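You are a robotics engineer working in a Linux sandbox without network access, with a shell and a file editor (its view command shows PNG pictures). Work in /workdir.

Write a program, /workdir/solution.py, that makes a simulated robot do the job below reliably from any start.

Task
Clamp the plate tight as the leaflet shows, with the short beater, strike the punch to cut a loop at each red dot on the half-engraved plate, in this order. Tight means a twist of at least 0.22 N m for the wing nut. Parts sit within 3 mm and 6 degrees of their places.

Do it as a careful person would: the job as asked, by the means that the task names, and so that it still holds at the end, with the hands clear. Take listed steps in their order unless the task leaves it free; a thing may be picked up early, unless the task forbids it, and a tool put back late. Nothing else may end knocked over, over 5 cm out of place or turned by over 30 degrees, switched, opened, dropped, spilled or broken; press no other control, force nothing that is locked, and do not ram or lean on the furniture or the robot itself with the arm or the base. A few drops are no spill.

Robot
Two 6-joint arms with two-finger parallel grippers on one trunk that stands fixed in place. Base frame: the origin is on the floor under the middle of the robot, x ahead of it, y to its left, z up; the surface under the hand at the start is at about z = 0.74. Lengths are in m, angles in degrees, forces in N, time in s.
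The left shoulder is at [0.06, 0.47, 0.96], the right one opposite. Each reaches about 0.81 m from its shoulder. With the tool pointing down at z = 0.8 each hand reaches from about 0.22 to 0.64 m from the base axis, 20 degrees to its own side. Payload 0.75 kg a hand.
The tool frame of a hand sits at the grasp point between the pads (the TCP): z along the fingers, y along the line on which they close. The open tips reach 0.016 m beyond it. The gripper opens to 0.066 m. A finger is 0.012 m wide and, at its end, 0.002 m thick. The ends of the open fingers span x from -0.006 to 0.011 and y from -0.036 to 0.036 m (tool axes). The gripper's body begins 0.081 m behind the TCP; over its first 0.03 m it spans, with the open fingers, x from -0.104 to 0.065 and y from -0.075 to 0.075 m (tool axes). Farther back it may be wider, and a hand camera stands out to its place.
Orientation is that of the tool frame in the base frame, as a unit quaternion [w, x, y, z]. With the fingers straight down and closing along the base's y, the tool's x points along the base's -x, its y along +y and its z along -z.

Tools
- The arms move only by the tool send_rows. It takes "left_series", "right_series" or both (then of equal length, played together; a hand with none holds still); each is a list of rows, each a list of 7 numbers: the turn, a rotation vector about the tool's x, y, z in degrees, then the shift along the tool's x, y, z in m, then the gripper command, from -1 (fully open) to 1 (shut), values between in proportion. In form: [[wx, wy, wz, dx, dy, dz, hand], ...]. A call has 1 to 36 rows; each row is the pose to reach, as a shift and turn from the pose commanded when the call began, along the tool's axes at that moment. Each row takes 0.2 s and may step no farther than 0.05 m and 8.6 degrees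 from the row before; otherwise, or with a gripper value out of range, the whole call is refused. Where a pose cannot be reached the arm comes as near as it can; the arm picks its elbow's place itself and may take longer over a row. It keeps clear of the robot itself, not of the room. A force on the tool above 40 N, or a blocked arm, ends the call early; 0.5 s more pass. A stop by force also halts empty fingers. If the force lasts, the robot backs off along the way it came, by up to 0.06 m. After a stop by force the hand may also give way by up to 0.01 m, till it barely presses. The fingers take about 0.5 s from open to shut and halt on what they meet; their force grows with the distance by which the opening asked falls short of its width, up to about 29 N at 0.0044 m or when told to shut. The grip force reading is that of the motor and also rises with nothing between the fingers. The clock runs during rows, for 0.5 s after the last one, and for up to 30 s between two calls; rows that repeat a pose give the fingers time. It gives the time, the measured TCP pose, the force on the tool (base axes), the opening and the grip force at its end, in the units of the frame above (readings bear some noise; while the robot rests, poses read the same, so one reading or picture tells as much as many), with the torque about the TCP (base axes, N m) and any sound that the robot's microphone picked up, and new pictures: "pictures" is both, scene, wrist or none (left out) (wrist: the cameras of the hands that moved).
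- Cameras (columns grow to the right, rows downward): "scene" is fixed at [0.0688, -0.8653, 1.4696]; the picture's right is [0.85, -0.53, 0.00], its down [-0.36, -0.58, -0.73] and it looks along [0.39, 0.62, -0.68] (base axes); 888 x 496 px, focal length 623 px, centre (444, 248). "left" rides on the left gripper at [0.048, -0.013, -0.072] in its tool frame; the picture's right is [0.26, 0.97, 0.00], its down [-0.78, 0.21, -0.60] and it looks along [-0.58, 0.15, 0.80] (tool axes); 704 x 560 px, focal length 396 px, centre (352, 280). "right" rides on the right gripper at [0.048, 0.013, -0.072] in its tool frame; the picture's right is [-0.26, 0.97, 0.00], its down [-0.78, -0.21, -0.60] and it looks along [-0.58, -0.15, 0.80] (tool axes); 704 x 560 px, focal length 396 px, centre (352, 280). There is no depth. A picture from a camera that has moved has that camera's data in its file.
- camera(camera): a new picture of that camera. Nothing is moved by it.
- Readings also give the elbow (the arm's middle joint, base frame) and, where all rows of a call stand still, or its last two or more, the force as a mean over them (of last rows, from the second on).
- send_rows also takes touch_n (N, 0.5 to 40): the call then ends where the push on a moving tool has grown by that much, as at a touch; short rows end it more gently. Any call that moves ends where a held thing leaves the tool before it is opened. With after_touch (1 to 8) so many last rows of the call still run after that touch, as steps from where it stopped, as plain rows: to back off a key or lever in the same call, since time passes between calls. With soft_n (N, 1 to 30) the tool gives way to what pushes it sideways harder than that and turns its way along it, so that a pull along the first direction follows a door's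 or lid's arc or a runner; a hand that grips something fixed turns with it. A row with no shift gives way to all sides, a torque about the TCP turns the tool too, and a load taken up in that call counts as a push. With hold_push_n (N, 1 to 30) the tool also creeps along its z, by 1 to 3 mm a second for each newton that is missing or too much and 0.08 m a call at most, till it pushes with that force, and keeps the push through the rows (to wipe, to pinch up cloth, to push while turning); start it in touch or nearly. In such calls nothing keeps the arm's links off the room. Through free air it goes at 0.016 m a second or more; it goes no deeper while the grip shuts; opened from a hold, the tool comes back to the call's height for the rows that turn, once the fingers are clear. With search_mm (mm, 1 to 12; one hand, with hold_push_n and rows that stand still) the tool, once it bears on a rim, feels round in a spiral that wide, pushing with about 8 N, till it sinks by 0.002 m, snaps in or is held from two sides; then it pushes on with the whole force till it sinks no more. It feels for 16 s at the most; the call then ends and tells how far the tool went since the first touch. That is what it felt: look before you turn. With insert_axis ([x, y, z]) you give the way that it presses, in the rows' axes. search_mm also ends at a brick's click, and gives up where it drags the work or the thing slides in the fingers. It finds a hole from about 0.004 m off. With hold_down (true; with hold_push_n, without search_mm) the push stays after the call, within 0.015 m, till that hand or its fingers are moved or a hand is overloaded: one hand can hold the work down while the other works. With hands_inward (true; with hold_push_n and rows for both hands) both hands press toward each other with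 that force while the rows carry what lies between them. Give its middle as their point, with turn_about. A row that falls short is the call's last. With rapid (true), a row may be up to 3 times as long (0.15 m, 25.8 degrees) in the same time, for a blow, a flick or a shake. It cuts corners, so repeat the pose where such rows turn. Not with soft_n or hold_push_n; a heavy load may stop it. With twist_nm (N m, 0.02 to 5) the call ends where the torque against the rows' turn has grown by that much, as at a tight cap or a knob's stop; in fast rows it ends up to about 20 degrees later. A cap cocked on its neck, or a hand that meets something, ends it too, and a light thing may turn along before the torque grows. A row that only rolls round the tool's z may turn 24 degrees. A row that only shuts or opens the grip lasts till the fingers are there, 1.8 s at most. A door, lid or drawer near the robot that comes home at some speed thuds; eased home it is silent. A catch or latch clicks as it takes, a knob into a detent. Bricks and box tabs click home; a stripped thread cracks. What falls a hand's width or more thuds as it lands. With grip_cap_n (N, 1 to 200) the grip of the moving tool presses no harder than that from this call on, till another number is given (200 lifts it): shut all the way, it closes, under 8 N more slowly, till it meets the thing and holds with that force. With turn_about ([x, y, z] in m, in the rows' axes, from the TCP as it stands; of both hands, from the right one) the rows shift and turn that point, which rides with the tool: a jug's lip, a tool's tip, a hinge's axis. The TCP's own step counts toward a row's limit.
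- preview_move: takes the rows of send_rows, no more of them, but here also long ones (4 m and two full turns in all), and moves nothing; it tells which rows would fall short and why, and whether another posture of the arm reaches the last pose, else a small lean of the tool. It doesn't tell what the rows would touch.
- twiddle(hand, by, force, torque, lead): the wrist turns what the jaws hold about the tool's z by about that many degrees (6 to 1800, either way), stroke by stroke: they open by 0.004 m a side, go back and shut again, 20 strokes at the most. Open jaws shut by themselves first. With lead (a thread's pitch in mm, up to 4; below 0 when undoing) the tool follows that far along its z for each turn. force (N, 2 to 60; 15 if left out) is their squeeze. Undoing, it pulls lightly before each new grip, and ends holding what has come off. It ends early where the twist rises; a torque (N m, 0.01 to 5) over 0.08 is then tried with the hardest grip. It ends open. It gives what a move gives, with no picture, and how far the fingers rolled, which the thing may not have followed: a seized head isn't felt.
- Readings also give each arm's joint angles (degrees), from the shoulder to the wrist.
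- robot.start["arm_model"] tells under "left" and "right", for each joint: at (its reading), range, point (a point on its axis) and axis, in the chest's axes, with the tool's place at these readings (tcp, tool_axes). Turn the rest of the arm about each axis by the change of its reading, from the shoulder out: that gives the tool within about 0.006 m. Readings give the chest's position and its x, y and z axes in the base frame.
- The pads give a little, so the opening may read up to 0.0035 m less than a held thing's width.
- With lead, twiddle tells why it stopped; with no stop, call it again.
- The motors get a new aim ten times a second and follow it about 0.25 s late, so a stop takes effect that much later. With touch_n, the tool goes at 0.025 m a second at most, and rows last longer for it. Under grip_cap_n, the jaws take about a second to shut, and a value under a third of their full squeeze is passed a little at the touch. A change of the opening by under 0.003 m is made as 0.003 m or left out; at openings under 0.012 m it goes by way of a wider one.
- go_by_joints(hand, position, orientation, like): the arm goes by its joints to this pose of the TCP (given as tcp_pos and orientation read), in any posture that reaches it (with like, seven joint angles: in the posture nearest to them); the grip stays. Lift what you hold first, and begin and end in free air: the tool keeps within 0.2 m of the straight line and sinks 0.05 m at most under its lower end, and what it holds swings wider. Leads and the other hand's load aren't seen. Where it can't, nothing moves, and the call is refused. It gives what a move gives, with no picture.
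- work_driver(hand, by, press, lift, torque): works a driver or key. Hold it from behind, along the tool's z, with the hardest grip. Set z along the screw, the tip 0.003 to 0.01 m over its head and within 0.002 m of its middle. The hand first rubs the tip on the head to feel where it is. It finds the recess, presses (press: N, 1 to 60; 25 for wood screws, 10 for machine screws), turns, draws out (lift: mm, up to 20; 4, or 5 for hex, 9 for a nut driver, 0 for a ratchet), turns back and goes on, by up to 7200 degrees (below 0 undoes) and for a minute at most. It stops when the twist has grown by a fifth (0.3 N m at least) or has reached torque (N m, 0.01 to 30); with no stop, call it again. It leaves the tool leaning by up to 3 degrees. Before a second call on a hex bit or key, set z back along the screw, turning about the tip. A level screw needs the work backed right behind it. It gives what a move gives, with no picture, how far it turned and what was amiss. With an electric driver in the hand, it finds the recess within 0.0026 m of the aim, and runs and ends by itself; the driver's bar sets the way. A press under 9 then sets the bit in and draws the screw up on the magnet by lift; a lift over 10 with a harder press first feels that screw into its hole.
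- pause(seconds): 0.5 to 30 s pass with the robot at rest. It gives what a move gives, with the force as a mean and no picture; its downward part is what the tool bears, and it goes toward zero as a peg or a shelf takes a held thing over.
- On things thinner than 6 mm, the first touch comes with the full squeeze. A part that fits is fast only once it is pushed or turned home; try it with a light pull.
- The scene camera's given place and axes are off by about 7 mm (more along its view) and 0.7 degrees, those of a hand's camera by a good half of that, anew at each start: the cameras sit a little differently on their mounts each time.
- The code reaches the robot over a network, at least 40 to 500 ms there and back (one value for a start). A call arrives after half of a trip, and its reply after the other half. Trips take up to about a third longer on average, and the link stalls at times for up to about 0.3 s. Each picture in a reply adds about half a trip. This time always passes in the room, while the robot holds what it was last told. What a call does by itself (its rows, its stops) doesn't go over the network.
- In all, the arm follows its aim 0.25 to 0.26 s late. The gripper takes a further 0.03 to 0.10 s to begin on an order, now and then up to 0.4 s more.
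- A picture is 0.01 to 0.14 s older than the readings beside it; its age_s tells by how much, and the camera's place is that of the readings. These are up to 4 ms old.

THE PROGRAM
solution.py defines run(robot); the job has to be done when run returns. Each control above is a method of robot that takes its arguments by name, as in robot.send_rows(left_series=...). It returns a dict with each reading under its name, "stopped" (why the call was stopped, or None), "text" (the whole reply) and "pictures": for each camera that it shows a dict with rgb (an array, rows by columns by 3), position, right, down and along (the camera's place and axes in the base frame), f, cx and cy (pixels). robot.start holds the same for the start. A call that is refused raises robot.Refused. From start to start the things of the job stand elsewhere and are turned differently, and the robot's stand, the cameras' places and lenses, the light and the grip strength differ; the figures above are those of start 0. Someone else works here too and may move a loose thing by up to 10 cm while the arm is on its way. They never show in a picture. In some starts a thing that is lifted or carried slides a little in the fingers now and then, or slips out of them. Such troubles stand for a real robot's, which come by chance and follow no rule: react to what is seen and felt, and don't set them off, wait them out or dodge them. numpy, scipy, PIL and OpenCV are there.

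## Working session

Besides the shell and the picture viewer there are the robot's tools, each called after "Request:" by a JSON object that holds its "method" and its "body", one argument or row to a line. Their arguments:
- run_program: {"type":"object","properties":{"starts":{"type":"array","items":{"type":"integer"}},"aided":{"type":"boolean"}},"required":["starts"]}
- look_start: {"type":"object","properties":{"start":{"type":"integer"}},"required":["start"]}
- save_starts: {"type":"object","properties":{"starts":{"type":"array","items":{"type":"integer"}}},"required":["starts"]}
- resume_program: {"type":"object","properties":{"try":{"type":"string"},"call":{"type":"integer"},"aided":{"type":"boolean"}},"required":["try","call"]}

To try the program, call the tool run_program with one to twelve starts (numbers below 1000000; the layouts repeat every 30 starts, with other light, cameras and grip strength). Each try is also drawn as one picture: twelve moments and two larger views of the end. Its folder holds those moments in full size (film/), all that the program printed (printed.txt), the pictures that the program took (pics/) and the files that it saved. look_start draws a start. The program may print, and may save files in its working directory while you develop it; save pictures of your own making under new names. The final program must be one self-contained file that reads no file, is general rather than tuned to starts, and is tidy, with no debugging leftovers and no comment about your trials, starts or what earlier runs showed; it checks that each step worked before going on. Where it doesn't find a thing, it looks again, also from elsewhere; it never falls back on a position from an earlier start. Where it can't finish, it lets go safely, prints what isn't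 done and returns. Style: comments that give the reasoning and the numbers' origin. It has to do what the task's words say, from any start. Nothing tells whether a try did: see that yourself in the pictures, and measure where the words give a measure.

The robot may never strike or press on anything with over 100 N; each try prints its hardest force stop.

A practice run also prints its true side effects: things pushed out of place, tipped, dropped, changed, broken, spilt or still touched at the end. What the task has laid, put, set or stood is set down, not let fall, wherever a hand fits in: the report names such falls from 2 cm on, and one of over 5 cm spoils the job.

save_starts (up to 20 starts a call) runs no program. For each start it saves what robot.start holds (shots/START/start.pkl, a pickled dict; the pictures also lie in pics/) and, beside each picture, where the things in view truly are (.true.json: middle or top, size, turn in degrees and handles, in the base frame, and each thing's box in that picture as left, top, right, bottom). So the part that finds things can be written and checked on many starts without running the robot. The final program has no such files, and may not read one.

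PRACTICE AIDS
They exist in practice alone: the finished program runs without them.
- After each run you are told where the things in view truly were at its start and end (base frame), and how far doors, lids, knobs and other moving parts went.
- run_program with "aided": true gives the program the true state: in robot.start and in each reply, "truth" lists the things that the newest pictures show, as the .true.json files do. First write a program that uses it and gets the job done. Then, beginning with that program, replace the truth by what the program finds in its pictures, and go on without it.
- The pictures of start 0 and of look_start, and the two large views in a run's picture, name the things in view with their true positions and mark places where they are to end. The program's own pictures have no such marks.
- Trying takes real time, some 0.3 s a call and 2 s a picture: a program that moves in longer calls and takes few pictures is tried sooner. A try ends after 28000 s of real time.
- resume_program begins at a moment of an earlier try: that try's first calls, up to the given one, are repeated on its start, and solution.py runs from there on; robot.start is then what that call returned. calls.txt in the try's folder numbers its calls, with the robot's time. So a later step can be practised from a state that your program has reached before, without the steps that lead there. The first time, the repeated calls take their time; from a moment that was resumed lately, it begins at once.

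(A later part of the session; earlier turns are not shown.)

```bash
cd /workdir/src; cat 10_kin.py 20_shapes.py
```

```text
import copy
import itertools

import cv2
import numpy as np
from scipy.optimize import least_squares
from scipy.spatial import ConvexHull
from scipy.spatial.transform import Rotation

MM = 0.001
EX, EY, EZ = np.eye(3)
TABLE = 0.74                                   # height of the table top, from the task


class Failed(Exception):
    """A step did not work out; the message says which."""


class Stopped(Failed):
    """The robot ended a move early."""


class Lost(Failed):
    """A thing is not where it was thought to be, on the table or in the hand."""


def note(*words):
    print(*words, flush=True)


# ----------------------------------------------------------------------------------------------
# Poses (4 x 4 matrices, angles in degrees; everything also works on stacks of them)
# ----------------------------------------------------------------------------------------------

def unit(v):
    return v / (np.linalg.norm(v, axis=-1, keepdims=True) + 1e-12)


def turn(axis, degrees):
    """Pose that turns about the x, y or z axis (0, 1, 2)."""
    a = np.radians(degrees)
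    T = np.zeros(np.shape(a) + (4, 4))
    i, j = (axis + 1) % 3, (axis + 2) % 3
    T[..., axis, axis] = T[..., 3, 3] = 1
    T[..., i, i] = T[..., j, j] = np.cos(a)
    T[..., j, i] = np.sin(a)
    T[..., i, j] = -np.sin(a)
    return T


def shift(x, y=None, z=None):
    """Pose that shifts by a vector, or by three numbers."""
    v = np.asarray(x, float) if y is None else np.stack(np.broadcast_arrays(x, y, z), -1)
    T = np.zeros(v.shape[:-1] + (4, 4)) + np.eye(4)
    T[..., :3, 3] = v
    return T


def twist(v):
    """Pose from a shift and a rotation vector in radians (six numbers)."""
    T = shift(v[:3])
    T[:3, :3] = Rotation.from_rotvec(v[3:]).as_matrix()
    return T


def untwist(T):
    return np.concatenate([pos(T), Rotation.from_matrix(T[..., :3, :3]).as_rotvec()], -1)


def inv(T):
    return np.linalg.inv(T)


def pos(T):
    return T[..., :3, 3]


def apply(T, points):
    return points @ np.swapaxes(T[..., :3, :3], -1, -2) + T[..., None, :3, 3]


def angle_between(a, b):
    return np.degrees(np.arccos(np.clip((unit(a) * unit(b)).sum(-1), -1, 1)))


def heading(v):
    return np.degrees(np.arctan2(v[..., 1], v[..., 0]))


def wrap(degrees, period=360):
    return (degrees + period / 2) % period - period / 2


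def about(point, T):
    """The motion T, carried out about a point instead of the origin."""
    return shift(point) @ T @ shift(-np.asarray(point))


def pointing(yaw, pitch=0.0):
    """Tool axes with the fingers down and closing across `yaw`, then tipped forward by `pitch`."""
    return turn(2, yaw) @ turn(1, 180 - np.asarray(pitch, float))


# ----------------------------------------------------------------------------------------------
# Arm kinematics. Lengths and joint ranges are those of robot.start["arm_model"]; the left arm's
# joints 1, 4 and 6 count the other way round.
# ----------------------------------------------------------------------------------------------

SIDES = ("left", "right")
SHOULDER = {"left": np.array([0.06, 0.47, 0.96]), "right": np.array([0.06, -0.47, 0.96])}
JOINT_SIGN = {"left": np.array([-1, 1, 1, -1, 1, -1.0]), "right": np.ones(6)}
UPPER_ARM, FOREARM, HAND = np.array([0.05955, 0, 0.3]), 0.3, 0.2
# Ranges with room for offsets and friction. The elbow stays bent by 9 degrees and the wrist by
# 14, since rows are poses and a straight elbow or wrist leaves the joints undetermined.
Q_LOW = np.array([-100, -60, 20, -165, 14, -168.0])
Q_HIGH = np.array([100, 69, 165, 165, 121, 168.0])


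def links(side, q):
    """Frames after each of the six joints; the last one is the tool's."""
    waist = shift(SHOULDER[side]) @ turn(2, q[..., 0])
    upper = waist @ turn(1, q[..., 1])
    fore = upper @ shift(UPPER_ARM) @ turn(1, q[..., 2])
    rolled = fore @ shift(FOREARM * EZ) @ turn(2, q[..., 3])
    wrist = rolled @ turn(1, q[..., 4])
    return waist, upper, fore, rolled, wrist, wrist @ shift(HAND * EZ) @ turn(2, q[..., 5])


def fk(side, q):
    return links(side, q)[-1]


def ik(side, T):
    """Joint angles for tool poses, elbow up. Where the arm is too short it is stretched out straight."""
    w = pos(T) - HAND * T[..., :3, 2] - SHOULDER[side]
    upper, crook = np.linalg.norm(UPPER_ARM), np.arctan2(UPPER_ARM[0], UPPER_ARM[2])
    c = ((w ** 2).sum(-1) - upper ** 2 - FOREARM ** 2) / (2 * upper * FOREARM)
    bend = np.arccos(np.clip(c, -1, 1))
    lean = (np.arctan2(np.hypot(w[..., 0], w[..., 1]), w[..., 2])
            - np.arctan2(FOREARM * np.sin(bend), upper + FOREARM * np.cos(bend)))
    q1, q2, q3 = heading(w), np.degrees(lean - crook), np.degrees(bend + crook)
    M = turn(1, -q2 - q3) @ turn(2, -q1) @ T
    q5 = np.degrees(np.arccos(np.clip(M[..., 2, 2], -1, 1)))
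    q6 = np.degrees(np.arctan2(M[..., 2, 1], -M[..., 2, 0]))
    return np.stack([q1, q2, q3, heading(M[..., :3, 2]), q5, q6], -1)


def joint_room(q):
    """Degrees left to the nearest end of a joint's range; below zero if out of reach."""
    return np.minimum(q - Q_LOW, Q_HIGH - q).min(-1)


def posture(side, T, near, point=np.zeros(3), keep=()):
    """Joint angles for a tool pose. At the end of the reach, or with some joints kept as in `near`,
    the hand tips a little instead, so that `point` (tool frame) still gets to its place."""
    q = ik(side, T)
    if joint_room(q) >= 0 and not keep:
        return q
    if keep or abs(q - near).max() < 45:
        q = np.array(near)
    free = np.setdiff1d(range(6), keep)

    def misses(x):
        q[free] = x
        F = fk(side, q)
        return np.r_[pos((F - T) @ shift(point)) / (0.1 * MM), np.degrees(untwist(F @ inv(T))[3:])]

    low, high = Q_LOW[free], Q_HIGH[free]
    q[free] = least_squares(misses, np.clip(q[free], low + 1e-3, high - 1e-3), bounds=(low, high), max_nfev=40).x
    return q


def jacobian(side, q):
    """Shift (m) and turn (rad) of the tool, in base axes, for one degree of each joint."""
    frames = links(side, q)
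    axes = np.array([T[:3, k] for T, k in zip(frames, (2, 1, 1, 2, 1, 2))])
    arms = pos(frames[-1]) - np.array([pos(T) for T in frames])
    return np.radians(np.c_[np.cross(axes, arms), axes].T)


def gravity_torque(side, q, load):
    """N m on each joint from the links (about 0.8, 0.7 and 0.9 kg) and a load at the TCP."""
    frames = links(side, q)
    s, e, w, t = (pos(frames[k]) for k in (1, 2, 3, 5))
    masses = [(0.8, s + 0.7 * (e - s), 1), (0.73, e + 0.55 * (w - e), 2),
              (0.9, w + 0.4 * (t - w), 5), (load, t, 5)]
    return np.array([sum(np.cross(c - pos(T), -9.81 * m * EZ) @ T[:3, k]
                         for m, c, last in masses if j <= last)
                     for j, (T, k) in enumerate(zip(frames, (2, 1, 1, 2, 1, 2)))])


# ----------------------------------------------------------------------------------------------
# Shapes. Each thing is a few convex solids; they give its outline in a picture, what it hides
# and what a hand must keep clear of. Sizes are in mm, measured with the hand cameras.
# ----------------------------------------------------------------------------------------------

class Solid:
    def __init__(self, corners, contrast=None):
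        """`contrast`: how it differs from its surroundings in (lightness, redness, yellowness)."""
        self.corners = np.asarray(corners, float) * MM
        planes = ConvexHull(self.corners).equations
        self.planes = planes[np.unique(planes.round(5), axis=0, return_index=True)[1]]
        self.contrast = contrast

    def depth(self, points):
        """Distance outside the solid (too small near its edges, which is the safe side)."""
        return (points @ self.planes[:, :3].T + self.planes[:, 3]).max(-1)

    def roof(self, T, x, y):
        """Height of the solid's top over these places when it stands at T; zero beside it."""
        n = self.planes[:, :3] @ T[:3, :3].T
        n[abs(n[:, 2]) < 1e-6, 2] = 1e-6
        z = (n @ pos(T) - self.planes[:, 3] - x[..., None] * n[:, 0] - y[..., None] * n[:, 1]) / n[:, 2]
        top = z[..., n[:, 2] > 0].min(-1)
        return np.where(top >= z[..., n[:, 2] < 0].max(-1), top, 0)

    def hides(self, eye, points, margin):
        """Whether the solid, grown by a margin, lies between the eye and each point."""
        start = self.planes[:, :3] @ eye + self.planes[:, 3] - margin
        slope = (points - eye) @ self.planes[:, :3].T
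        t = -start / np.where(abs(slope) < 1e-9, 1e-9, slope)
        enters = np.where(slope < -1e-9, t, 0).max(1)
        leaves = np.where(slope >= -1e-9, t, 1).min(1)
        return enters < np.minimum(leaves, 1)


def circle(radius, z, at=(0, 0), n=48):
    a = np.arange(n) * 2 * np.pi / n
    return np.c_[at[0] + radius * np.cos(a), at[1] + radius * np.sin(a), np.full(n, z)]


def lathe(profile, at=(0, 0), n=48):
    """Corners of a round solid from (radius, height) pairs."""
    return np.concatenate([circle(r, z, at, n) for r, z in profile])


def box(x, y, z):
    return np.array([(a, b, c) for a in x for b in y for c in z], float)


class Rim:
    """A circular edge that is not on the outline: round a hole, or where two faces meet.

    `half` says where it shows, on the side "near" to the eye, "far" from it or "all" round;
    `facing` is the way (up 1, down -1) from which it can be seen at all.
    """

    def __init__(self, radius, z, half, contrast=None, at=(0, 0), facing=1):
        self.radius, self.half, self.contrast, self.facing = radius * MM, half, contrast, facing
        self.centre = np.array([at[0], at[1], z]) * MM


class Shape:
    def __init__(self, solids, rims=(), outlined=None, hollow=None, blur=1.2):
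        """`outlined`: the solids whose outline is looked for; `hollow`: radius and floor of a hole;
        `blur`: pixels by which an edge may lie off the outline."""
        self.solids, self.rims, self.hollow, self.blur = list(solids), list(rims), hollow, blur
        self.outlined = self.solids if outlined is None else list(outlined)
        self.corners = np.concatenate([s.corners for s in self.solids])
        self.middle = (self.corners.min(0) + self.corners.max(0)) / 2
        self.radius = np.linalg.norm(self.corners - self.middle, axis=1).max()


def cover(solid, step):
    """Points on a solid's surface, about `step` apart, its corners among them."""
    found = []
    for a, b, c in solid.corners[ConvexHull(solid.corners).simplices]:
        n = int(max(np.linalg.norm([a - b, b - c, c - a], axis=1)) / step * 1.5) + 1
        u, v = np.nonzero(np.add.outer(np.arange(n + 1), np.arange(n + 1)) <= n)
        found.append(a + np.outer(u / n, b - a) + np.outer(v / n, c - a))
    found = np.concatenate(found)
    return np.r_[solid.corners, found[np.unique(np.floor(found / step), axis=0, return_index=True)[1]]]


# Contrasts of the materials against the grey table and the brown block.
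GOLD, BLUE, BROWN, PALE = (0.25, 0, 0.8), (0, -0.6, -0.6), (0, 1.5, 0), (1, 0, 0)
STEEL_ON_WOOD, TEAL = (0.15, -1.2, 0), (0, -1, 0)

# The block's frame is at the middle of its top, with x towards the stud farthest from the robot.
BLOCK_HEIGHT, BLOCK_RADIUS = 30, 151.4
STUD_CIRCLE, STUD_HEIGHT, SOCKET_CIRCLE, SOCKET_HEIGHT, SCREW_CIRCLE = 108, 68.4, 135, 9.5, 125
STATIONS = (0, 120, -120)


def polar(radius, degrees):
    return radius * np.array([np.cos(np.radians(degrees)), np.sin(np.radians(degrees))])


def block_shape(stud_contrast):
    slab = Solid(lathe([(BLOCK_RADIUS, -BLOCK_HEIGHT), (BLOCK_RADIUS, -1)], n=72))
    seen = [Solid(lathe([(53.4, 0), (53.4, 4.7)], n=72), PALE)]
    dark = tuple(-np.array(PALE))
    rims = [Rim(BLOCK_RADIUS, -1, "far", BROWN), Rim(25.5, 5.3, "near", dark), Rim(25.5, 0, "far", dark)]
    for a in STATIONS:
        seen.append(Solid(lathe([(12.6, 0), (12.6, SOCKET_HEIGHT)], polar(SOCKET_CIRCLE, a)), (0.4, 0, 0.6)))
        seen.append(Solid(lathe([(3.85, 0), (3.85, STUD_HEIGHT - 1), (2.9, STUD_HEIGHT)],
                                polar(STUD_CIRCLE, a), 24), stud_contrast))
        rims.append(Rim(5.5, 0.5, "all", (0.5, -1, 0), polar(SCREW_CIRCLE, a + 60)))
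    return Shape([slab] + seen, rims, outlined=seen)


BLOCK = block_shape(STEEL_ON_WOOD)
BLOCK_CLOSE = block_shape(None)                 # seen from low down, a stud has anything behind it


def turned_shape(radius, height, chamfer):
    """A steel cylinder. Its colour is the table's, but the top's chamfer always shows."""
    profile = [(radius - chamfer, 0), (radius, chamfer), (radius, height - chamfer), (radius - chamfer, height)]
    return Shape([Solid(lathe(profile))],
                 [Rim(radius, height - chamfer, "near", PALE), Rim(radius, chamfer, "near", PALE, facing=-1)],
                 blur=1.9)


def beater_section(x, half_width, low, high):
    return np.r_[box((x,), (-half_width, half_width), (low + 5, high - 5)),
                 box((x,), (5 - half_width, half_width - 5), (low, high))]


# Every part's frame is at the middle of its foot, with z up as it sits in the finished job.
ANVIL = turned_shape(25, 18, 1)
POST = turned_shape(9, 40, 1)
RING = Shape([Solid(lathe([(70.4, 0), (72, 1.6), (72, 16.4), (70.4, 18)], n=72), BROWN)],
             [Rim(54.5, 16.4, "near", (0, -1.5, 0)), Rim(54.5, 1.6, "far", (0, -1.5, 0))], hollow=(54.5, 0))
DOT_CIRCLE, DOT_ANGLES, PLATE_FLOOR = 52, (154, 180, 206), 9
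PLATE = Shape([Solid(lathe([(74, 0), (80, 8), (85.5, 26), (84, 28)], n=72))],
              [Rim(85.1, 26.4, "all", (0.7, 0, 0.6)), Rim(82.6, 26.4, "all", (-0.7, 0, -0.3))]
              + [Rim(3, PLATE_FLOOR, "all", (0, 1, -0.5), polar(DOT_CIRCLE, a)) for a in DOT_ANGLES],
              outlined=[], hollow=(77, PLATE_FLOOR))
STRAP = Shape([Solid(box((-34, 34), (-9, 9), (0, 12)), BLUE)],
              [Rim(4.5, 12, "all", (-1, 0, 0)), Rim(4.5, 0, "all", (-1, 0, 0), facing=-1)])
WING = ((6.8, 2.5), (16.2, 6.4), (20.8, 14), (20.2, 21.7), (19.2, 24.2), (15.9, 25.5), (12, 24.6), (6.9, 11))
NUT = Shape([Solid(lathe([(9.7, 0), (7.8, 10.8)], n=32), GOLD)]
            + [Solid([(s * x, y, z) for x, z in WING for y in (-2.3, 2.3)], GOLD) for s in (1, -1)])
BEATER = Shape([Solid(np.concatenate([beater_section(*s) for s in sections]), BROWN) for sections in (
    ((125, 24, 3, 41), (121, 27.5, 0, 44), (68, 26.5, 0, 42), (-63, 15.5, 0, 31.5)),
    ((-62, 15.5, 0, 31.5), (-122, 15.4, 0, 29), (-125, 13.5, 2, 27)))])
PUNCH = Shape([Solid(lathe([(5.8, 25), (5.8, 97)], n=24), TEAL),
               Solid(lathe([(5.8, 97), (8, 114), (7.5, 118), (4, 120)], n=24)),
               Solid(lathe([(1, 0), (5.8, 25)], n=24))])
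STAND = Shape([Solid(lathe([(30, 0), (32, 2), (32, 40), (30, 42)]), (0, 0.6, 0.8))])
PUNCH_IN_STAND = 6 * MM                         # the floor of the stand's hole
LEAFLET = Shape([Solid([(x, y, z) for y in (-210, 210) for x, z in ((0, 0), (0, 8), (110, 265), (193, 0))], PALE)])

# The hand in tool axes. A finger is a wedge that thickens from its tip; it is given for a shut
# hand and moves out by half the opening. The slim one is what the hand's own camera sees of it.
TIP, PAD_X, MAX_OPENING = 16 * MM, 2.8 * MM, 0.066
FINGER = Solid(np.concatenate([box((2.8 - w, 2.8 + w), y, (z,)) for w, y, z in (
    (5, (0, 2), 16), (11, (0, 10), 0), (24, (3.5, 26), -30), (31, (5, 38), -46), (24, (7, 40), -66))]))
SLIM_FINGER = Solid(np.r_[box((-2.0, 7.7), (0, 2.1), (16,)), box((-28.5, 34.2), (7.0,), (-60,)),
                          box((-18, 23.6), (33.3,), (-60,))], (-1, 0, 0))
FINGER_EDGES = (((16.3, 18.9, -25), (7.9, 2.5, 15)), ((6.7, 0.07, 16), (-1, -0.05, 15.7)),
                ((-2.4, 0.05, 14.7), (-16.3, 3.8, -25)))
HAND_BODY = [Solid(box((-26, 22), (-88, 88), (-93, -64))),                        # rail
             Solid(np.r_[box((20, 66), (-25, 25), (-86, -72)), box((40, 62), (-22, 22), (-64,))]),  # camera
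             Solid(np.r_[box((-126, -40), (-38, 38), (-130, -108)), box((-116, -96), (-38, 38), (-88,))]),
             Solid(box((-42, 32), (-36, 36), (-215, -92)))]                        # motor and wrist


def both_fingers(opening):
    return [flip @ shift(0, opening / 2, 0) for flip in (np.eye(4), np.diag([1, -1, 1, 1.0]))]
```

```bash
cd /workdir/src; cat 30_vision.py 40_arm.py
```

```text
# ----------------------------------------------------------------------------------------------
# Fitting shapes to pictures
# ----------------------------------------------------------------------------------------------

def features(colours):
    """Lightness, redness and yellowness as log ratios, so that the light's strength drops out."""
    c = np.log(colours + 10)
    return np.stack([c.mean(-1), c[..., 0] - c[..., 1], c[..., 1] - c[..., 2]], -1)


def sample(image, uv):
    """The image at pixel positions of any array shape."""
    flat = uv.reshape(-1, 2).astype(np.float32)
    rows = np.resize(flat, (len(flat) // 1000 + 1, 1000, 2))
    values = cv2.remap(image, rows[..., 0], rows[..., 1], cv2.INTER_LINEAR, borderMode=cv2.BORDER_REPLICATE)
    return values.reshape(rows.shape[0] * 1000, -1)[:len(flat)].reshape(uv.shape[:-1] + image.shape[2:])


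class View:
    """A picture from a hand camera, with the arm's state when it was taken."""

    def __init__(self, arm, picture):
        self.arm, self.motors, self.opening = arm, arm.motors.copy(), arm.opening
        self.image = cv2.GaussianBlur(picture["rgb"].astype(np.float32), (0, 0), 0.6)
        light = features(self.image)[..., 0]
        self.grain = np.median(abs(light - cv2.GaussianBlur(light, (0, 0), 2))[light > np.median(light)])
        self.f = picture["f"]
        self.centre = np.array([picture["cx"], picture["cy"]]) - 0.5     # pixels count from their middles
        self.locate()

    def locate(self):
        """Takes the camera's place from the arm's latest calibration."""
        self.tool = fk(self.arm.side, self.motors + self.arm.offsets)
        self.camera = self.tool @ self.arm.mount

    def project(self, points):
        v = (points - pos(self.camera)) @ self.camera[:3, :3]
        return v[..., :2] / np.maximum(v[..., 2:], 0.005) * self.f + self.centre

    def inside(self, uv, border=0.0):
        size = np.array(self.image.shape[1::-1])
        return ((uv > border) & (uv < size - 1 - border)).all(-1)

    def on_plane(self, uv, z):
        """Where the rays through these pixels meet the level plane at height z."""
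        d = (np.asarray(uv, float) - self.centre) / self.f
        rays = np.concatenate([d, np.ones(d.shape[:-1] + (1,))], -1) @ self.camera[:3, :3].T
        return pos(self.camera) + rays * ((z - pos(self.camera)[2]) / np.minimum(rays[..., 2:], -1e-3))

    def fingers(self):
        return [(SLIM_FINGER, self.tool @ T) for T in both_fingers(self.opening)]

    def hidden(self, points, others=(), margin=1.5 * MM):
        """Which points lie behind the camera's own fingers or behind other (solid, pose) pairs."""
        hidden = np.zeros(len(points), bool)
        for solid, T in self.fingers() + list(others):
            back = inv(T)
            hidden |= solid.hides(apply(back, pos(self.camera)[None])[0], apply(back, points), margin)
        return hidden

    def runs_across(self, uv, normals):
        """Whether the picture changes along the normals there, and not so much sideways."""
        spots = uv[:, None] + np.array([[-1], [0], [1]]) * normals[:, None]
        changes = [(features(sample(self.image, spots + way[:, None]))
                    - features(sample(self.image, spots - way[:, None]))) ** 2
                   for way in (1.5 * normals, 1.5 * normals[:, ::-1] * [1, -1])]
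        return changes[0].sum((1, 2)) > 3 * changes[1].sum((1, 2))

    def find_edges(self, uv, normals, contrasts, reach):
        """Along each normal, the offset in pixels of the best edge within reach, and its strength."""
        t = np.arange(-reach - 2.5, reach + 2.51, 0.5)
        line = uv[:, None] + t[:, None] * normals[:, None]
        along = (normals[:, ::-1] * [1, -1])[:, None]
        profile = sum(sample(self.image, line + s * along) for s in (-1, 0, 1)) / 3
        F = features(profile)
        step = (F[:, 1:-9] + F[:, 3:-7] - F[:, 7:-3] - F[:, 9:-1]) / 2
        # Where no contrast is known any step counts, less the gentle slope of a shadow round it.
        slope = (F[:, :-10] + F[:, 1:-9] - F[:, 3:-7] - F[:, 2:-8]
                 + F[:, 7:-3] + F[:, 8:-2] - F[:, 9:-1] - F[:, 10:]) / 2
        strength = np.where(contrasts.any(1)[:, None], (step * contrasts[:, None]).sum(-1),
                            np.linalg.norm((step - 0.5 * slope) * [1.5, 1.5, 1], axis=-1))
        t = t[5:-5]
        best = np.argmax(strength * (1 - 0.4 * (t / reach) ** 2), 1)
        k = np.arange(len(best))
        # The logarithm would pull an edge to its dark side, so the plain colours place it.
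        window = profile[k[:, None], best[:, None] + np.arange(1, 10)]
        fall = np.einsum("nkc,nc->nk", window[:, :-1] - window[:, 1:], window[:, 0] - window[:, -1])
        fall = np.maximum(fall, 0) ** 2
        fine = fall @ (np.arange(8) - 3.5) * 0.5 / (fall.sum(1) + 1e-9)
        return t[best] + fine, strength[k, best]


def outline(view, shape, T, spacing=4.0):
    """Points on a shape's edges as a view sees it: in its own frame, with normals and contrasts."""
    eye = apply(inv(T), pos(view.camera)[None])[0]
    found = []
    for solid in shape.outlined:
        uv = view.project(apply(T, solid.corners))
        a = cv2.convexHull(uv.astype(np.float32), returnPoints=False)[:, 0]
        b = np.roll(a, -1)
        length = np.linalg.norm(uv[b] - uv[a], axis=1)
        ends = np.cumsum(length)
        s = np.arange(0, ends[-1], max(spacing, ends[-1] / 150))
        k = np.searchsorted(ends, s, side="right")
        part = (1 - (ends[k] - s) / length[k])[:, None]
        points = solid.corners[a[k]] * (1 - part) + solid.corners[b[k]] * part
        normals = unit((uv[b] - uv[a])[k][:, ::-1] * [1, -1])
        normals *= np.sign(((uv[a[k]] - uv.mean(0)) * normals).sum(1))[:, None]
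        keep = np.ones(len(points), bool)
        for other in shape.solids:
            if other is not solid:
                # Outlines of one material merge, so there the solid behind counts too.
                merge = other.contrast == solid.contrast
                keep &= ~other.hides(eye, eye + (points - eye) * (2 if merge else 0.99), 0.2 * MM)
        found.append((points[keep], normals[keep], solid.contrast))
    for rim in shape.rims:
        if (eye - rim.centre)[2] * rim.facing <= 0:
            continue
        pixels = 2 * np.pi * rim.radius * view.f / np.linalg.norm(eye - rim.centre)
        out = circle(1, 0, n=int(np.clip(pixels / spacing, 12, 200)))
        points = rim.centre + rim.radius * out
        toward = (unit(eye - points) * out).sum(1)
        keep = {"near": toward > 0.03, "far": toward < -0.03, "all": toward > -2}[rim.half]
        for solid in shape.solids:
            if solid.depth(rim.centre) > MM or rim.radius > 0.1:
                keep &= ~solid.hides(eye, eye + (points - eye) * 0.98, 0.2 * MM)
        uv = view.project(apply(T, points))
        normals = unit((np.roll(uv, 1, 0) - np.roll(uv, -1, 0))[:, ::-1] * [1, -1])
        normals *= np.sign(((view.project(apply(T, points + 1e-4 * out)) - uv) * normals).sum(1))[:, None]
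        found.append((points[keep], normals[keep], rim.contrast))
    return (np.concatenate([p for p, _, _ in found]), np.concatenate([n for _, n, _ in found]),
            np.concatenate([np.tile(c or (0, 0, 0), (len(p), 1)) for p, _, c in found]))


class Fit:
    """A fitted pose; `match` is the share of the `count` expected edge points that were found."""

    def __init__(self, pose, match, count, information):
        self.pose, self.match, self.count, self.information = pose, match, count, information


def freedom(shifts, turns, axes=np.eye(4)):
    """How far a fit may stray from its guess (mm, degrees, along some axes), as an information matrix."""
    A = np.kron(np.eye(2), axes[:3, :3])
    return A @ np.diag(np.r_[np.array(shifts) * MM, np.radians(turns)] ** -2.0) @ A.T


def fit_shape(views, shape, guess, prior, reaches=(12, 8, 5, 3, 3), others=(), start=None):
    """Moves a shape from a guessed pose till its outline lies on the edges in the views."""
    T = (guess if start is None else start).copy()
    match, count, H = 0.0, 0, prior
    for reach in reaches:
        pairs, count = [], 0
        for view in views:
            points, normals, contrasts = outline(view, shape, T)
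            uv = view.project(apply(T, points))
            seen = view.inside(uv, 4)
            seen[seen] = ~view.hidden(apply(T, points[seen]), others)
            if seen.sum() >= 4:
                offsets, strength = view.find_edges(uv[seen], normals[seen], contrasts[seen], reach)
                # Bare steel on the grey table gives the faintest edges; grain stays under this.
                edge = strength > np.where(contrasts[seen].any(1), 0.12, np.clip(14 * view.grain, 0.06, 0.12))
                target = uv[seen] + offsets[:, None] * normals[seen]
                edge &= contrasts[seen].any(1) | view.runs_across(target, normals[seen])
                pairs.append((view, points[seen][edge], normals[seen][edge], target[edge]))
                count += seen.sum()
        if not pairs:
            return Fit(T, 0.0, 0, prior)
        for _ in range(4):
            residual, slopes = [], []
            for view, points, normals, target in pairs:
                P = apply(T, points)
                v = (P - pos(view.camera)) @ view.camera[:3, :3]
                g = np.c_[normals, -(normals * v[:, :2]).sum(1) / v[:, 2]] * (view.f / v[:, 2:])
                g = g @ view.camera[:3, :3].T
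                residual.append(((view.project(P) - target) * normals).sum(1))
                slopes.append(np.c_[g, np.cross(P - pos(T), g)])
            residual, slopes = np.concatenate(residual), np.concatenate(slopes)
            # Neighbouring points share their errors, so they count with three times their scatter.
            scatter = max(0.5, reach / 5)
            weight = 1 / (1 + (residual / scatter) ** 2) / (3 * scatter) ** 2
            H = slopes.T * weight @ slopes + prior
            strayed = np.r_[pos(T) - pos(guess), untwist(T @ inv(guess))[3:]]
            step = -np.linalg.solve(H, slopes.T * weight @ residual + prior @ strayed)
            T = about(pos(T), twist(step)) @ T
        match = (abs(residual) < shape.blur).sum() / count
    return Fit(T, match, count, H)


class Chart:
    """A level plane as a grid, onto which views are laid so that searches are in metres."""

    def __init__(self, low, high, z, cell):
        x, y = (np.arange(a, b, cell) for a, b in zip(low, high))
        self.points = np.stack(np.broadcast_arrays(x[:, None], y[None], z), -1)
        self.cell = cell

    def lay(self, view, others=()):
        """The view's features on the grid, and where the grid is in sight."""
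        uv = view.project(self.points)
        clear = np.ones(view.image.shape[:2], np.float32)
        for k, (solid, T) in enumerate(view.fingers() + list(others)):
            corners = apply(T, solid.corners)
            if ((corners - pos(view.camera)) @ view.camera[:3, 2]).min() > 0 or k < 2:
                hull = cv2.convexHull(np.clip(view.project(corners), -3000, 3000).astype(np.int32))
                cv2.fillConvexPoly(clear, hull, 0)
                cv2.polylines(clear, [hull], True, 0, 13 if k < 2 else 5)
        return features(sample(view.image, uv)), (sample(clear, uv) > 0.99) & view.inside(uv, 2)

    def band(self, values, seen, inner, outer):
        """Mean of the values seen between two radii (mm) round each cell, and the share seen."""
        n = int(outer * MM / self.cell) + 1
        r = np.hypot(*np.mgrid[-n:n + 1, -n:n + 1]) * self.cell / MM
        kernel = ((r >= inner) & (r <= outer)).astype(np.float32)
        total, share = (cv2.filter2D(a.astype(np.float32), -1, kernel / kernel.sum(),
                                     borderType=cv2.BORDER_CONSTANT) for a in (values * seen, seen))
        return total / np.maximum(share, 0.05), share

    def peak(self, score):
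        return self.points[np.unravel_index(np.argmax(score), score.shape)]


# ----------------------------------------------------------------------------------------------
# Moving an arm. Plans are in true joint angles; the motors read these less the calibrated
# offsets, and are commanded that much further as their friction will hold them back.
# ----------------------------------------------------------------------------------------------

def quaternion_pose(p, q):
    T = shift(p)
    T[:3, :3] = Rotation.from_quat([*q[1:], q[0]]).as_matrix()
    return T


class Arm:
    def __init__(self, robot, side):
        self.robot, self.side = robot, side
        self.offsets = np.zeros(6)
        self.hold, self.load = None, 0.0        # what is in the hand, and its mass in kg
        self.grip = -1.0
        self.busy = False                       # holds something while the other arm works
        self.learned = np.zeros((2, 6))         # lag beyond the model, going up and going down
        self.read(robot.start)
        picture = robot.start["pictures"][side]
        camera = shift(picture["position"])
        axes = np.array([picture[k] for k in ("right", "down", "along")]).T
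        camera[:3, :3] = Rotation.from_matrix(axes).as_matrix()
        self.nominal_mount = inv(self.reported) @ camera
        self.mount = self.nominal_mount.copy()
        self.rebase(self.reported, self.motors)

    def rebase(self, command, command_q):
        self.command, self.command_q = command, command_q.copy()
        self.aim = command_q + self.offsets     # the posture that the command is meant to give
        self.way = np.zeros(6)                  # the way each joint last went

    # -- readings --

    def read(self, reply):
        self.reply, s = reply, self.side
        self.reported = quaternion_pose(reply[s + "_tcp_pos"], reply[s + "_orientation"])
        self.opening, self.force = reply[s + "_gripper_width"], np.array(reply[s + "_ft_force"])
        self.twist = self.reported[:3, 2] @ reply[s + "_ft_torque"]     # N m about the fingers' axis
        # The angles are rounded to 0.1 degrees, which is 1 mm at the tool; the pose refines them.
        q = np.delete(reply[s + "_joint angles"], 2) * JOINT_SIGN[s]
        T = fk(s, q)
        miss = np.r_[pos(self.reported) - pos(T), untwist(self.reported @ inv(T))[3:]]
        weight = 1 / np.array([1e-4] * 3 + [1e-3] * 3)
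        J = jacobian(s, q) * weight[:, None]
        self.motors = q + np.linalg.solve(J.T @ J + np.eye(6) / 0.05 ** 2, J.T @ (miss * weight))

    @property
    def q(self):
        return self.motors + self.offsets

    @property
    def tool(self):
        return fk(self.side, self.q)

    def look(self):
        """A picture with the arm at rest."""
        self.view = View(self, self.send([self.command], pictures="wrist")["pictures"][self.side])
        return self.view

    # -- commands --

    def sync(self, q):
        """Goes to a posture by an absolute command; rows are relative, so this anchors them."""
        T = fk(self.side, q - self.offsets)
        x, y, z, w = Rotation.from_matrix(T[:3, :3]).as_quat().tolist()
        like = np.insert(q * JOINT_SIGN[self.side], 2, 0).tolist()
        self.read(self.robot.go_by_joints(hand=self.side, position=pos(T).tolist(),
                                          orientation=[w, x, y, z], like=like))
        self.rebase(T, q - self.offsets)

    def send(self, poses, **options):
        """Commands these poses, one a row, in as many calls as it takes."""
        for first in range(0, len(poses), 36):
            batch = poses[first:first + 36]
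            steps = untwist(inv(self.command) @ np.array(batch))
            rows = np.c_[np.degrees(steps[:, 3:]), steps[:, :3], np.full(len(batch), self.grip)]
            self.read(self.robot.send_rows(**{self.side + "_series": rows.tolist()}, **options))
            if self.reply["stopped"]:
                # After a stop the robot takes the measured pose as its command.
                self.rebase(self.reported, self.motors)
                trouble = Lost if "left the tool" in self.reply["stopped"] else Stopped
                raise trouble(self.reply["stopped"])
            self.command = batch[-1]
        return self.reply

    def lag(self, q, way):
        """Degrees by which each motor comes to rest off its command, going one way or the other.

        Measured in slow moves through free air; it grows with the torque that a joint bears.
        """
        g = gravity_torque(self.side, q, self.load)
        up = [-0.13, 0.085 * g[1] - 0.4, -0.15, 0.5 * g[3] - 0.15, 0.5 * g[4] - 0.1, -0.1]
        down = [0.15, 0.24 * g[1] + 0.6, 0.15 * g[2], 0.5 * g[3] + 0.15, 0.5 * g[4] + 0.28, 0.1]
        return np.where(way > 0, up + self.learned[0], down + self.learned[1])

    def drive(self, q, path, speed, hold=1, **options):
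        """Commands the way from posture q through others, at so many metres a row at the most."""
        command_q, way, poses = self.command_q, self.way, [self.command]
        for goal in path:
            change = goal - q
            moves = abs(change) > 0.03          # a third of an encoder step
            way = np.where(moves, np.sign(change), way)
            span = np.linalg.norm(pos(fk(self.side, q)) - pos(fk(self.side, goal)))
            rows = int(np.ceil(max(span / speed, abs(change).max() / speed / 400, 1)))
            for k in range(1, rows + 1):
                via = q + change * k / rows
                aim = np.where(moves, via - self.offsets - self.lag(via, way), command_q)
                # A row may step 0.05 m and 8.6 degrees.
                span = untwist(inv(poses[-1]) @ fk(self.side, aim))
                n = int(max(np.linalg.norm(span[:3]) / 0.047, np.degrees(np.linalg.norm(span[3:])) / 8.2)) + 1
                poses += [fk(self.side, command_q + (aim - command_q) * i / n) for i in range(1, n + 1)]
                command_q = aim
            q = np.where(moves, goal, q)
        self.send(poses[1:] + poses[-1:] * hold, **options)
        self.command_q, self.way, self.aim = command_q, way, q

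    def follow(self, path, speed=0.04, **options):
        """Moves through postures in free air."""
        leg = path[-1] - ([self.q] + list(path))[-2]
        self.drive(self.q, path, speed, **options)
        # Only slow last legs show the friction; fast ones overshoot.
        if speed <= 0.015:
            miss = np.clip(self.q - self.aim, -0.5, 0.5) * (abs(leg) > 0.4) * 0.35
            self.learned = np.clip(self.learned + [miss * (self.way > 0), miss * (self.way < 0)], -0.8, 0.8)

    def ease(self, path, speed=0.004, **options):
        """Slow moves in or near contact. They go on from the last aim and not from the readings,
        so the soft joints give way to what the hand meets."""
        self.drive(self.aim, path, speed, **options)

    def relax(self):
        """Takes the strain off whatever the hand touches: the joints are told to stay where they are."""
        q = self.q
        self.command_q = self.motors - (self.lag(q, np.ones(6)) + self.lag(q, -np.ones(6))) / 2
        self.send([fk(self.side, self.command_q)])
        self.aim, self.way = q, np.zeros(6)

    def stir(self, radius):
        """Draws a small level circle with waist and wrist, while shoulder and elbow keep their push."""
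        share = np.array([0.3, 0, 0, 1, 1, 0])
        steer = share[:, None] * np.linalg.pinv(jacobian(self.side, self.aim)[:2] * share)
        middle = self.aim
        self.ease([middle + steer @ polar(radius, a) for a in range(0, 361, 45)] + [middle], 0.01)

    def dipped(self, q, depth):
        """The posture in which the shoulder alone has taken the tool down by so much."""
        return q + np.array([0, depth / -jacobian(self.side, q)[2, 1], 0, 0, 0, 0])

    def line_up(self, T, height, point=np.zeros(3), tolerance=0.6 * MM):
        """Gets ready to come down onto a pose by the shoulder alone; gives the posture down there.

        The shoulder moves smoothly, but the other joints stick and then jump by half a degree,
        some 2 mm at the tool. So they are set beforehand: the wrist is drawn back and brought up
        again till the shoulder's arc takes `point` (tool frame) through its place.
        """
        hover = self.dipped(posture(self.side, T, self.q, point), -height)
        change = np.where(abs(hover - self.q) > [0.3, 0.15, 0.7, 2, 2, 2], hover - self.q, 0)
        if change.any():
            self.follow([self.q + change], 0.01)
        for attempt in range(8):
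            landing = posture(self.side, T, self.q, point, keep=(0, 2, 3, 4, 5))
            miss = np.linalg.norm(pos((fk(self.side, landing) - T) @ shift(point)))
            change = (posture(self.side, T, self.q, point, keep=(0, 2)) - self.q) * [0, 0, 0, 1, 1, 1]
            if attempt == 7 or (miss < tolerance * (1 + attempt / 6) and abs(change).max() < 1):
                dbg("line_up", attempt, miss * 1e3)
                return landing
            moves = abs(change) > [1, 1, 1, 0.1, 0.1, 0.4]
            self.follow([self.q + (change - 1.1) * moves, self.q + change * moves], 0.008)

    def line(self, start, end, step=0.015, **how):
        """Postures along a straight line between two tool poses, without the first."""
        span = np.r_[pos(end) - pos(start), untwist(end @ inv(start))[3:]]
        n = int(max(np.linalg.norm(span[:3]) / step, np.degrees(np.linalg.norm(span[3:])) / 10)) + 1
        path = [self.q]
        for k in range(1, n + 1):
            path.append(posture(self.side, about(pos(start), twist(span * k / n)) @ start, path[-1], **how))
        return path[1:]

    def rise(self, height, speed=0.012):
        self.follow(self.line(self.tool, shift(height * EZ) @ self.tool, 0.01), speed)

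    def open_to(self, opening):
        """Sets the fingers' opening for the moves that follow."""
        self.grip = float(np.clip(1 - 2 * opening / MAX_OPENING, -1, 1))

    def set_grip(self, opening, **options):
        """Opens or shuts the fingers with the arm at rest."""
        self.open_to(opening)
        self.send([self.command] * 3, **options)
```

```bash
cd /workdir/src; cat 50_calib.py 55_search.py
```

```text
# ----------------------------------------------------------------------------------------------
# Calibration. The block is fixed and its shape is known, so each picture of it tells where the
# camera truly is. Constant joint offsets and a shifted camera mount explain that to 0.3 mm.
# ----------------------------------------------------------------------------------------------

BLOCK_TOP = TABLE + BLOCK_HEIGHT * MM


def spot_block(view, near=None):
    """Finds the block in one view by its brown disc, pale middle ring and brass sockets."""
    low, high = ((0.15, -0.45), (0.85, 0.45)) if near is None else (near[:2] - 0.22, near[:2] + 0.22)
    chart = Chart(low, high, BLOCK_TOP + 4 * MM, 2 * MM)
    F, seen = chart.lay(view)
    ring, ring_seen = chart.band(F[..., 0], seen, 29, 50)
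    wood = np.maximum(chart.band(F[..., 0], seen, 0, 22)[0], chart.band(F[..., 0], seen, 57, 75)[0])
    disc, disc_seen = chart.band(F[..., 1], seen, 60, 145)
    brown = disc - chart.band(F[..., 1], seen, 158, 180)[0]
    score = np.minimum(ring - wood, 0.7) + 2 * brown - (ring_seen < 0.5) - (disc_seen < 0.3)
    if score.max() < 0.4:
        return None
    centre = chart.peak(score) * [1, 1, 0] + BLOCK_TOP * EZ
    yaws = np.arange(-60, 60, 1.5)
    rims = np.concatenate([circle(11, SOCKET_HEIGHT, polar(SOCKET_CIRCLE, a), 16) for a in STATIONS]) * MM
    brass = cv2.GaussianBlur(features(view.image) @ np.array([0.2, -0.5, 1], np.float32), (0, 0), 4)
    yaw = yaws[sample(brass, view.project(apply(shift(centre) @ turn(2, yaws), rims))).mean(1).argmax()]
    guess = shift(centre) @ turn(2, yaw)
    fit = fit_shape([view], BLOCK, guess, freedom([15] * 3, [4] * 3), (18, 14, 10, 6, 4, 3, 3))
    return fit if fit.match > 0.6 and fit.count > 120 else None


def spot_fingers(views):
    """Where the camera sits on the hand, from the open fingers' outline: the mount and its weights.

    The fingers stay put from view to view, so the mean of the views shows them on a plain ground.
    """
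    view = copy.copy(views[0])
    view.image, view.camera = np.mean([v.image for v in views], 0), view.arm.nominal_mount
    edges = np.concatenate([np.linspace(a, b, 16) for a, b in FINGER_EDGES]) * MM
    ways = np.repeat([np.subtract(b, a) for a, b in FINGER_EDGES], 16, 0) * MM / 50
    points, ahead = (np.concatenate([apply(T, edges + sign * k * ways) for T, sign in
                                     zip(both_fingers(view.opening), (1, -1))]) for k in (0, 1))
    normals = unit((view.project(points) - view.project(ahead))[:, ::-1] * [1, -1])
    light = cv2.GaussianBlur(features(view.image)[..., 0], (0, 0), 1.5)
    shifts = np.mgrid[-10:11, -10:11, -12:13].reshape(3, -1).T * MM
    uv = view.project(points + shifts[:, None])
    steps = np.clip(sample(light, uv + 2 * normals) - sample(light, uv - 2 * normals), -0.2, 0.4)
    x = np.r_[shifts[(steps * view.inside(uv)).mean(1).argmax()], 0, 0, 0]
    sizes = np.r_[[4 * MM] * 3, np.radians([0.25] * 3)]
    for reach in (6, 4, 3):
        uv = view.project(apply(twist(x), points))
        offsets, strength = view.find_edges(uv, normals, np.tile(SLIM_FINGER.contrast, (len(uv), 1)), reach)
        found = (strength > 0.15) & view.inside(uv, 5)

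        def misses(x):
            gap = ((view.project(apply(twist(x), points)) - uv) * normals).sum(1) - offsets
            return np.r_[gap[found] / 0.5, x / sizes]

        result = least_squares(misses, x, loss="cauchy", x_scale=sizes)
        x = result.x
    if (abs(result.fun[:-6]) < 1).sum() < 0.6 * len(points):
        return None
    return inv(twist(x)) @ view.camera, np.linalg.cholesky(result.jac.T @ result.jac).T / 2


class Calibration:
    def __init__(self, arms):
        self.arms = arms
        self.sightings = []                     # (side, motors, block as the camera saw it, weights)
        self.mounts = {}                        # side: (mount from the fingers' outline, weights)
        self.block = None
        self.x = np.zeros(4 + 12 * len(arms))

    def add(self, view, fit):
        # The encoders' steps of 0.09 degrees blur each camera pose by about 0.4 mm and 0.08 degrees.
        spread = inv(fit.information) + inv(freedom([0.4] * 3, [0.08] * 3))
        self.sightings.append((view.arm.side, view.motors, inv(view.camera) @ fit.pose,
                               np.linalg.cholesky(inv(spread)).T))
        if self.block is None:
            self.x[:4] = *pos(fit.pose)[:2], BLOCK_TOP, heading(fit.pose[:3, 0])
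        self.solve()

    def unpack(self, x):
        arms = {}
        for k, (side, arm) in enumerate(self.arms.items()):
            own = x[4 + 12 * k:16 + 12 * k]
            arms[side] = own[:6], twist(np.r_[own[6:9] * MM, np.radians(own[9:])]) @ arm.nominal_mount
        return shift(x[:3]) @ turn(2, x[3]), arms

    def solve(self):
        # Expected sizes: offsets of the three big joints, of the wrist, mount shift (mm) and turn.
        sizes = np.tile([0.3] * 3 + [2.5] * 3 + [4] * 3 + [0.25] * 3, len(self.arms))
        groups = {side: [np.array(c) for c in zip(*[s[1:] for s in self.sightings if s[0] == side])]
                  for side in self.arms}

        def misses(x):
            block, arms = self.unpack(x)
            out = [x[4:] / sizes, [(x[2] - BLOCK_TOP) / (0.5 * MM)]]
            out += [weights @ untwist(mount @ inv(arms[side][1])) for side, (mount, weights) in self.mounts.items()]
            for side, group in groups.items():
                if group:
                    motors, seen, weights = group
                    T = fk(side, motors + arms[side][0]) @ arms[side][1] @ seen
                    miss = np.c_[pos(T) - pos(block), untwist(T @ inv(block))[:, 3:]]
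                    out.append(np.einsum("nij,nj->ni", weights, miss).ravel())
            return np.concatenate(out)

        result = least_squares(misses, self.x, loss="soft_l1", f_scale=2, x_scale=np.r_[[MM] * 3, 0.2, sizes])
        self.x, self.misfit = result.x, np.sqrt(np.mean(result.fun ** 2))
        self.block, arms = self.unpack(self.x)
        for side, arm in self.arms.items():
            arm.offsets, arm.mount = arms[side]


def viewpoint(arm, target, distance, yaw, pitch, lean=0.0):
    """Tool pose whose camera has a target above the middle of its picture, clear of the fingers."""
    axes = turn(2, yaw) @ turn(0, lean) @ pointing(0, pitch)
    sight = arm.mount @ shift(distance * unit(np.array([0, -0.15 if arm.grip < -0.5 else -0.38, 1])))
    return shift(target - pos(axes @ sight)) @ axes


# ----------------------------------------------------------------------------------------------
# Finding things. Views are laid onto one level chart; there a coloured thing shows as its
# footprint and a metal one as the circle of its top. Each likely spot is then put to the test
# by fitting the thing's shape to the views.
# ----------------------------------------------------------------------------------------------

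def worktop(block):
    """Corners of the table up to the leaflet's back; the block is screwed down on its middle line."""
    return pos(block)[:2] + np.array([[-0.22, -0.615], [0.38, 0.615]])


def resting(shape, T=np.eye(4)):
    """The turn T, with the shape's middle over the origin and its lowest point at height zero."""
    T = shift(-apply(T, shape.middle[None])[0]) @ T
    return shift(0, 0, -apply(T, shape.corners)[:, 2].min()) @ T


class Look:
    """How a sort of thing is recognised.

    `colour`: its redness and yellowness over the table's, and their spread (none for bare metal);
    `period`: the turn after which it looks the same; `rests`: the ways it lies on a level top.
    """

    def __init__(self, count, shape, colour, period, *rests):
        self.count, self.shape, self.colour, self.period = count, shape, colour, period
        self.rests = [resting(shape, T) for T in rests or [np.eye(4)]]


LOOKS = {
    "stand": Look(1, STAND, (0.15, 0.26, 0.06), 0),
    "ring": Look(1, RING, (0.41, 0.36, 0.08), 0),
    "plate": Look(1, PLATE, None, 360),
    "beater": Look(1, BEATER, (0.26, 0.05, 0.09), 360),
    "strap": Look(3, STRAP, (-0.41, -0.43, 0.16), 180),
    "nut": Look(3, NUT, (0.18, 0.55, 0.16), 360, turn(0, 110), np.eye(4)),
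    "anvil": Look(1, ANVIL, None, 0),
    "post": Look(3, POST, None, 0),
}


def correlate(values, kernel):
    return cv2.filter2D(values.astype(np.float32), -1, kernel.astype(np.float32), borderType=cv2.BORDER_CONSTANT)


def footprint(shape, T, cell):
    """A kernel that is positive under a shape and negative in a strip round it, each part summing to one."""
    n = int((shape.radius + 12 * MM) / cell)
    x, y = np.mgrid[-n:n + 1, -n:n + 1] * cell
    under = sum(solid.roof(T, x, y) for solid in shape.solids) > 0
    if shape.hollow and not shape.hollow[1]:
        under &= np.hypot(x, y) > shape.hollow[0] * MM
    away = cv2.distanceTransform((~under).astype(np.uint8), cv2.DIST_L2, 3) * cell
    strip = (away > 4 * MM) & (away < 12 * MM)
    return under / under.sum() - 0.7 * strip / strip.sum()


def mosaic(chart, views, others, measure):
    """The mean over the views of some measure of their features, with zero where none sees the chart."""
    total, weight = 0, 0.01
    for view in views:
        F, seen = chart.lay(view, others)
        if seen.any():
            total, weight = total + measure(F - view.arm.table_colour) * seen, weight + seen
    return total / weight + np.zeros(chart.points.shape[:2])


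def edge_directions(F):
    """Edges as complex numbers of twice their normal's angle, so that either contrast adds up."""
    F = cv2.GaussianBlur(F, (0, 0), 0.7) * [1, 2, 1.5]
    g = np.gradient(F, axis=0) + 1j * np.gradient(F, axis=1)
    return (g ** 2).sum(-1) / ((abs(g) ** 2).sum(-1) + 0.035 ** 2)


def likely_spots(views, look, rest, area, level, others):
    """Poses where a thing may lie in one way, the likeliest first."""
    height, margin = apply(rest, look.shape.corners)[:, 2].max(), np.array([[-0.02], [0.02]])
    if look.colour:
        chart = Chart(*area + margin, level + 0.7 * height, 2 * MM)
        like = mosaic(chart, views, others,
                      lambda F: np.exp(-0.5 * ((F[..., 1:] - look.colour[:2]) ** 2).sum(-1) / look.colour[2] ** 2))
        yaws = np.arange(0, look.period, 10) if look.period else [0]
        scores = np.array([correlate(like, footprint(look.shape, turn(2, yaw) @ rest, chart.cell)) for yaw in yaws])
    else:
        chart, yaws = Chart(*area + margin, level + height - 0.5 * MM, 1.25 * MM), [0]
        edges = mosaic(chart, views, others, edge_directions)
        n = int(look.shape.radius / chart.cell) + 3
        x, y = np.mgrid[-n:n + 1, -n:n + 1] * chart.cell
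        ring = np.exp(-0.5 * ((np.hypot(x, y) - look.shape.corners[:, 0].max()) / MM) ** 2)
        kernel = ring / ring.sum() * np.exp(2j * np.arctan2(y, x))
        scores = 1.5 * (correlate(edges.real, kernel.real) + correlate(edges.imag, kernel.imag))[None]
    score = scores.max(0) * ((chart.points[..., :2] > area[0]) & (chart.points[..., :2] < area[1])).all(-1)
    while score.max() > 0.12:
        at = np.unravel_index(np.argmax(score), score.shape)
        spot = chart.points[at]
        yield shift(spot[0], spot[1], level) @ turn(2, yaws[scores[:, at[0], at[1]].argmax()]) @ rest, score.max()
        score[np.linalg.norm(chart.points - spot, axis=-1) < min(look.shape.radius, 0.04)] = 0


def clearest(views, shape, T, others, count=3):
    """The few views that show most of a thing."""
    def worth(view):
        points = apply(T, shape.corners[::len(shape.corners) // 24 + 1])
        shown = (view.inside(view.project(points), 4) & ~view.hidden(points, others)).mean()
        return max(shown - 0.3, 0) / np.linalg.norm(pos(view.camera) - points.mean(0))
    worths = np.array([worth(view) for view in views])
    return [views[k] for k in np.argsort(-worths)[:count] if worths[k] > 0]


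def dots_heading(views, T):
    """The turn of a plate about its middle that brings its three dots onto the reddest spots."""
    turns = np.arange(0, 360, 2.0)
    dots = np.array([[*polar(DOT_CIRCLE, a), PLATE_FLOOR] for a in DOT_ANGLES]) * MM
    points = apply(T @ turn(2, turns), dots).reshape(-1, 3)
    score = np.zeros(len(turns))
    for view in views:
        uv = view.project(points)
        red = cv2.dilate(features(view.image)[..., 1] - view.arm.table_colour[1], np.ones((7, 7)))
        score += (np.clip(sample(red, uv) - 0.35, -0.1, 0.3) * (view.inside(uv) & ~view.hidden(points))).reshape(-1, 3).sum(1)
    return turns[np.argmax(np.convolve(np.r_[score[-1], score, score[0]], np.ones(3), "valid"))], score.max()


def examine(views, name, guess, others):
    """The best fit of a thing near a guessed pose."""
    look = LOOKS[name]
    views = clearest(views, look.shape, guess, others)
    if not views:
        return Fit(guess, 0.0, 0, None)
    prior = freedom([8, 8, 1.5], [0.5, 0.5, 15 if look.period else 0.01])
    reach = 7 * MM * views[0].f / np.linalg.norm(pos(views[0].camera) - pos(guess))
    reaches = np.round(np.geomspace(reach, 3, 5))
    middle = apply(guess, look.shape.middle[None])[0]
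    if name == "plate":
        guess = fit_shape(views, look.shape, guess, prior, reaches, others).pose
        heading_, seen = dots_heading(views, guess)
        guess = guess @ turn(2, heading_)
        if seen < 0.3:
            return Fit(guess, 0.0, 0, None)
    elif name in ("nut", "beater"):
        # Their footprints say little about which way round they lie.
        starts = about(middle, turn(2, np.arange(0, 360, 30 if name == "nut" else 180))) @ guess
        guess = max((fit_shape(views[:2], look.shape, T, prior, reaches[::2], others) for T in starts),
                    key=lambda fit: fit.match).pose
    fit = fit_shape(views, look.shape, guess, prior, reaches, others)
    # Far from the block the views disagree by a millimetre or two, so each is judged on its own.
    near = freedom([1.5] * 3, [0.5, 0.5, 2])
    fit.match = np.mean([fit_shape([view], look.shape, fit.pose, near, (5, 3), others).match for view in views])
    return fit


def search(views, name, standing, count, area, level=TABLE):
    """Up to `count` things of one sort that are not among those known to be standing there."""
    look = LOOKS[name]
    others = [(solid, T) for shape, T in standing for solid in shape.solids
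              if apply(T, solid.corners)[:, 2].max() > level + 2 * MM]
    found = []
    for rest in look.rests:
        tried = 0
        for guess, score in likely_spots(views, look, rest, area, level, others):
            middle = apply(guess, look.shape.middle[None])[0]
            core = np.array([middle, [*middle[:2], level + 6 * MM]])
            if any(solid.depth(apply(inv(T), core)).min() < 4 * MM for solid, T in others):
                continue
            found.append(examine(views, name, guess, others))
            found[-1].score = score
            tried += 1
            if tried >= count + (8 if name == "post" else 2):
                break
    best = []
    for fit in sorted(found, key=lambda fit: -fit.match - 0.4 * fit.score):
        middle = pos(fit.pose @ shift(look.shape.middle))
        if fit.match > 0.3 and all(np.linalg.norm(middle - pos(f.pose @ shift(look.shape.middle))) > 0.016 for f in best):
            best.append(fit)
    return best[:count]


def table_colour(views, block):
    """The table's features as one camera shows them; most of what is round the block is table."""
    chart = Chart(*worktop(block), TABLE, 0.01)
    beside = np.linalg.norm(chart.points - pos(block), axis=-1) > BLOCK.radius + 0.02
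    return np.median(np.concatenate([F[seen & beside] for F, seen in map(chart.lay, views)]), 0)


def spot_leaflet(views, block):
    """The leaflet, which leans on a stand behind the block, by its white lower edge."""
    chart = Chart(pos(block)[:2] + (0.1, -0.42), pos(block)[:2] + (0.38, 0.42), TABLE + 4 * MM, 2 * MM)
    white = mosaic(chart, views, [(solid, block) for solid in BLOCK.solids],
                   lambda F: np.clip(F[..., 0] / 0.45, 0, 1) * (abs(F[..., 1] + 0.03) < 0.1) - 0.5)
    cells = np.stack(np.broadcast_arrays(*np.mgrid[-125:126, -125:126], 0), -1) * 2.0
    yaws, scores = np.arange(-24, 24.1, 1.5), []
    for yaw in yaws:
        x, y = np.moveaxis(cells @ turn(2, yaw)[:3, :3], -1, 0)[:2]
        kernel = (abs(x) < 20) * (abs(y) < 240) * np.where((x > 0) & (abs(y) < 210), 1, -1)
        scores.append(correlate(white, kernel / abs(kernel).sum()))
    k = np.argmax(np.max(scores, (1, 2)))
    return shift(*chart.peak(scores[k])[:2], TABLE) @ turn(2, yaws[k]) if scores[k].max() > 0.1 else None
```

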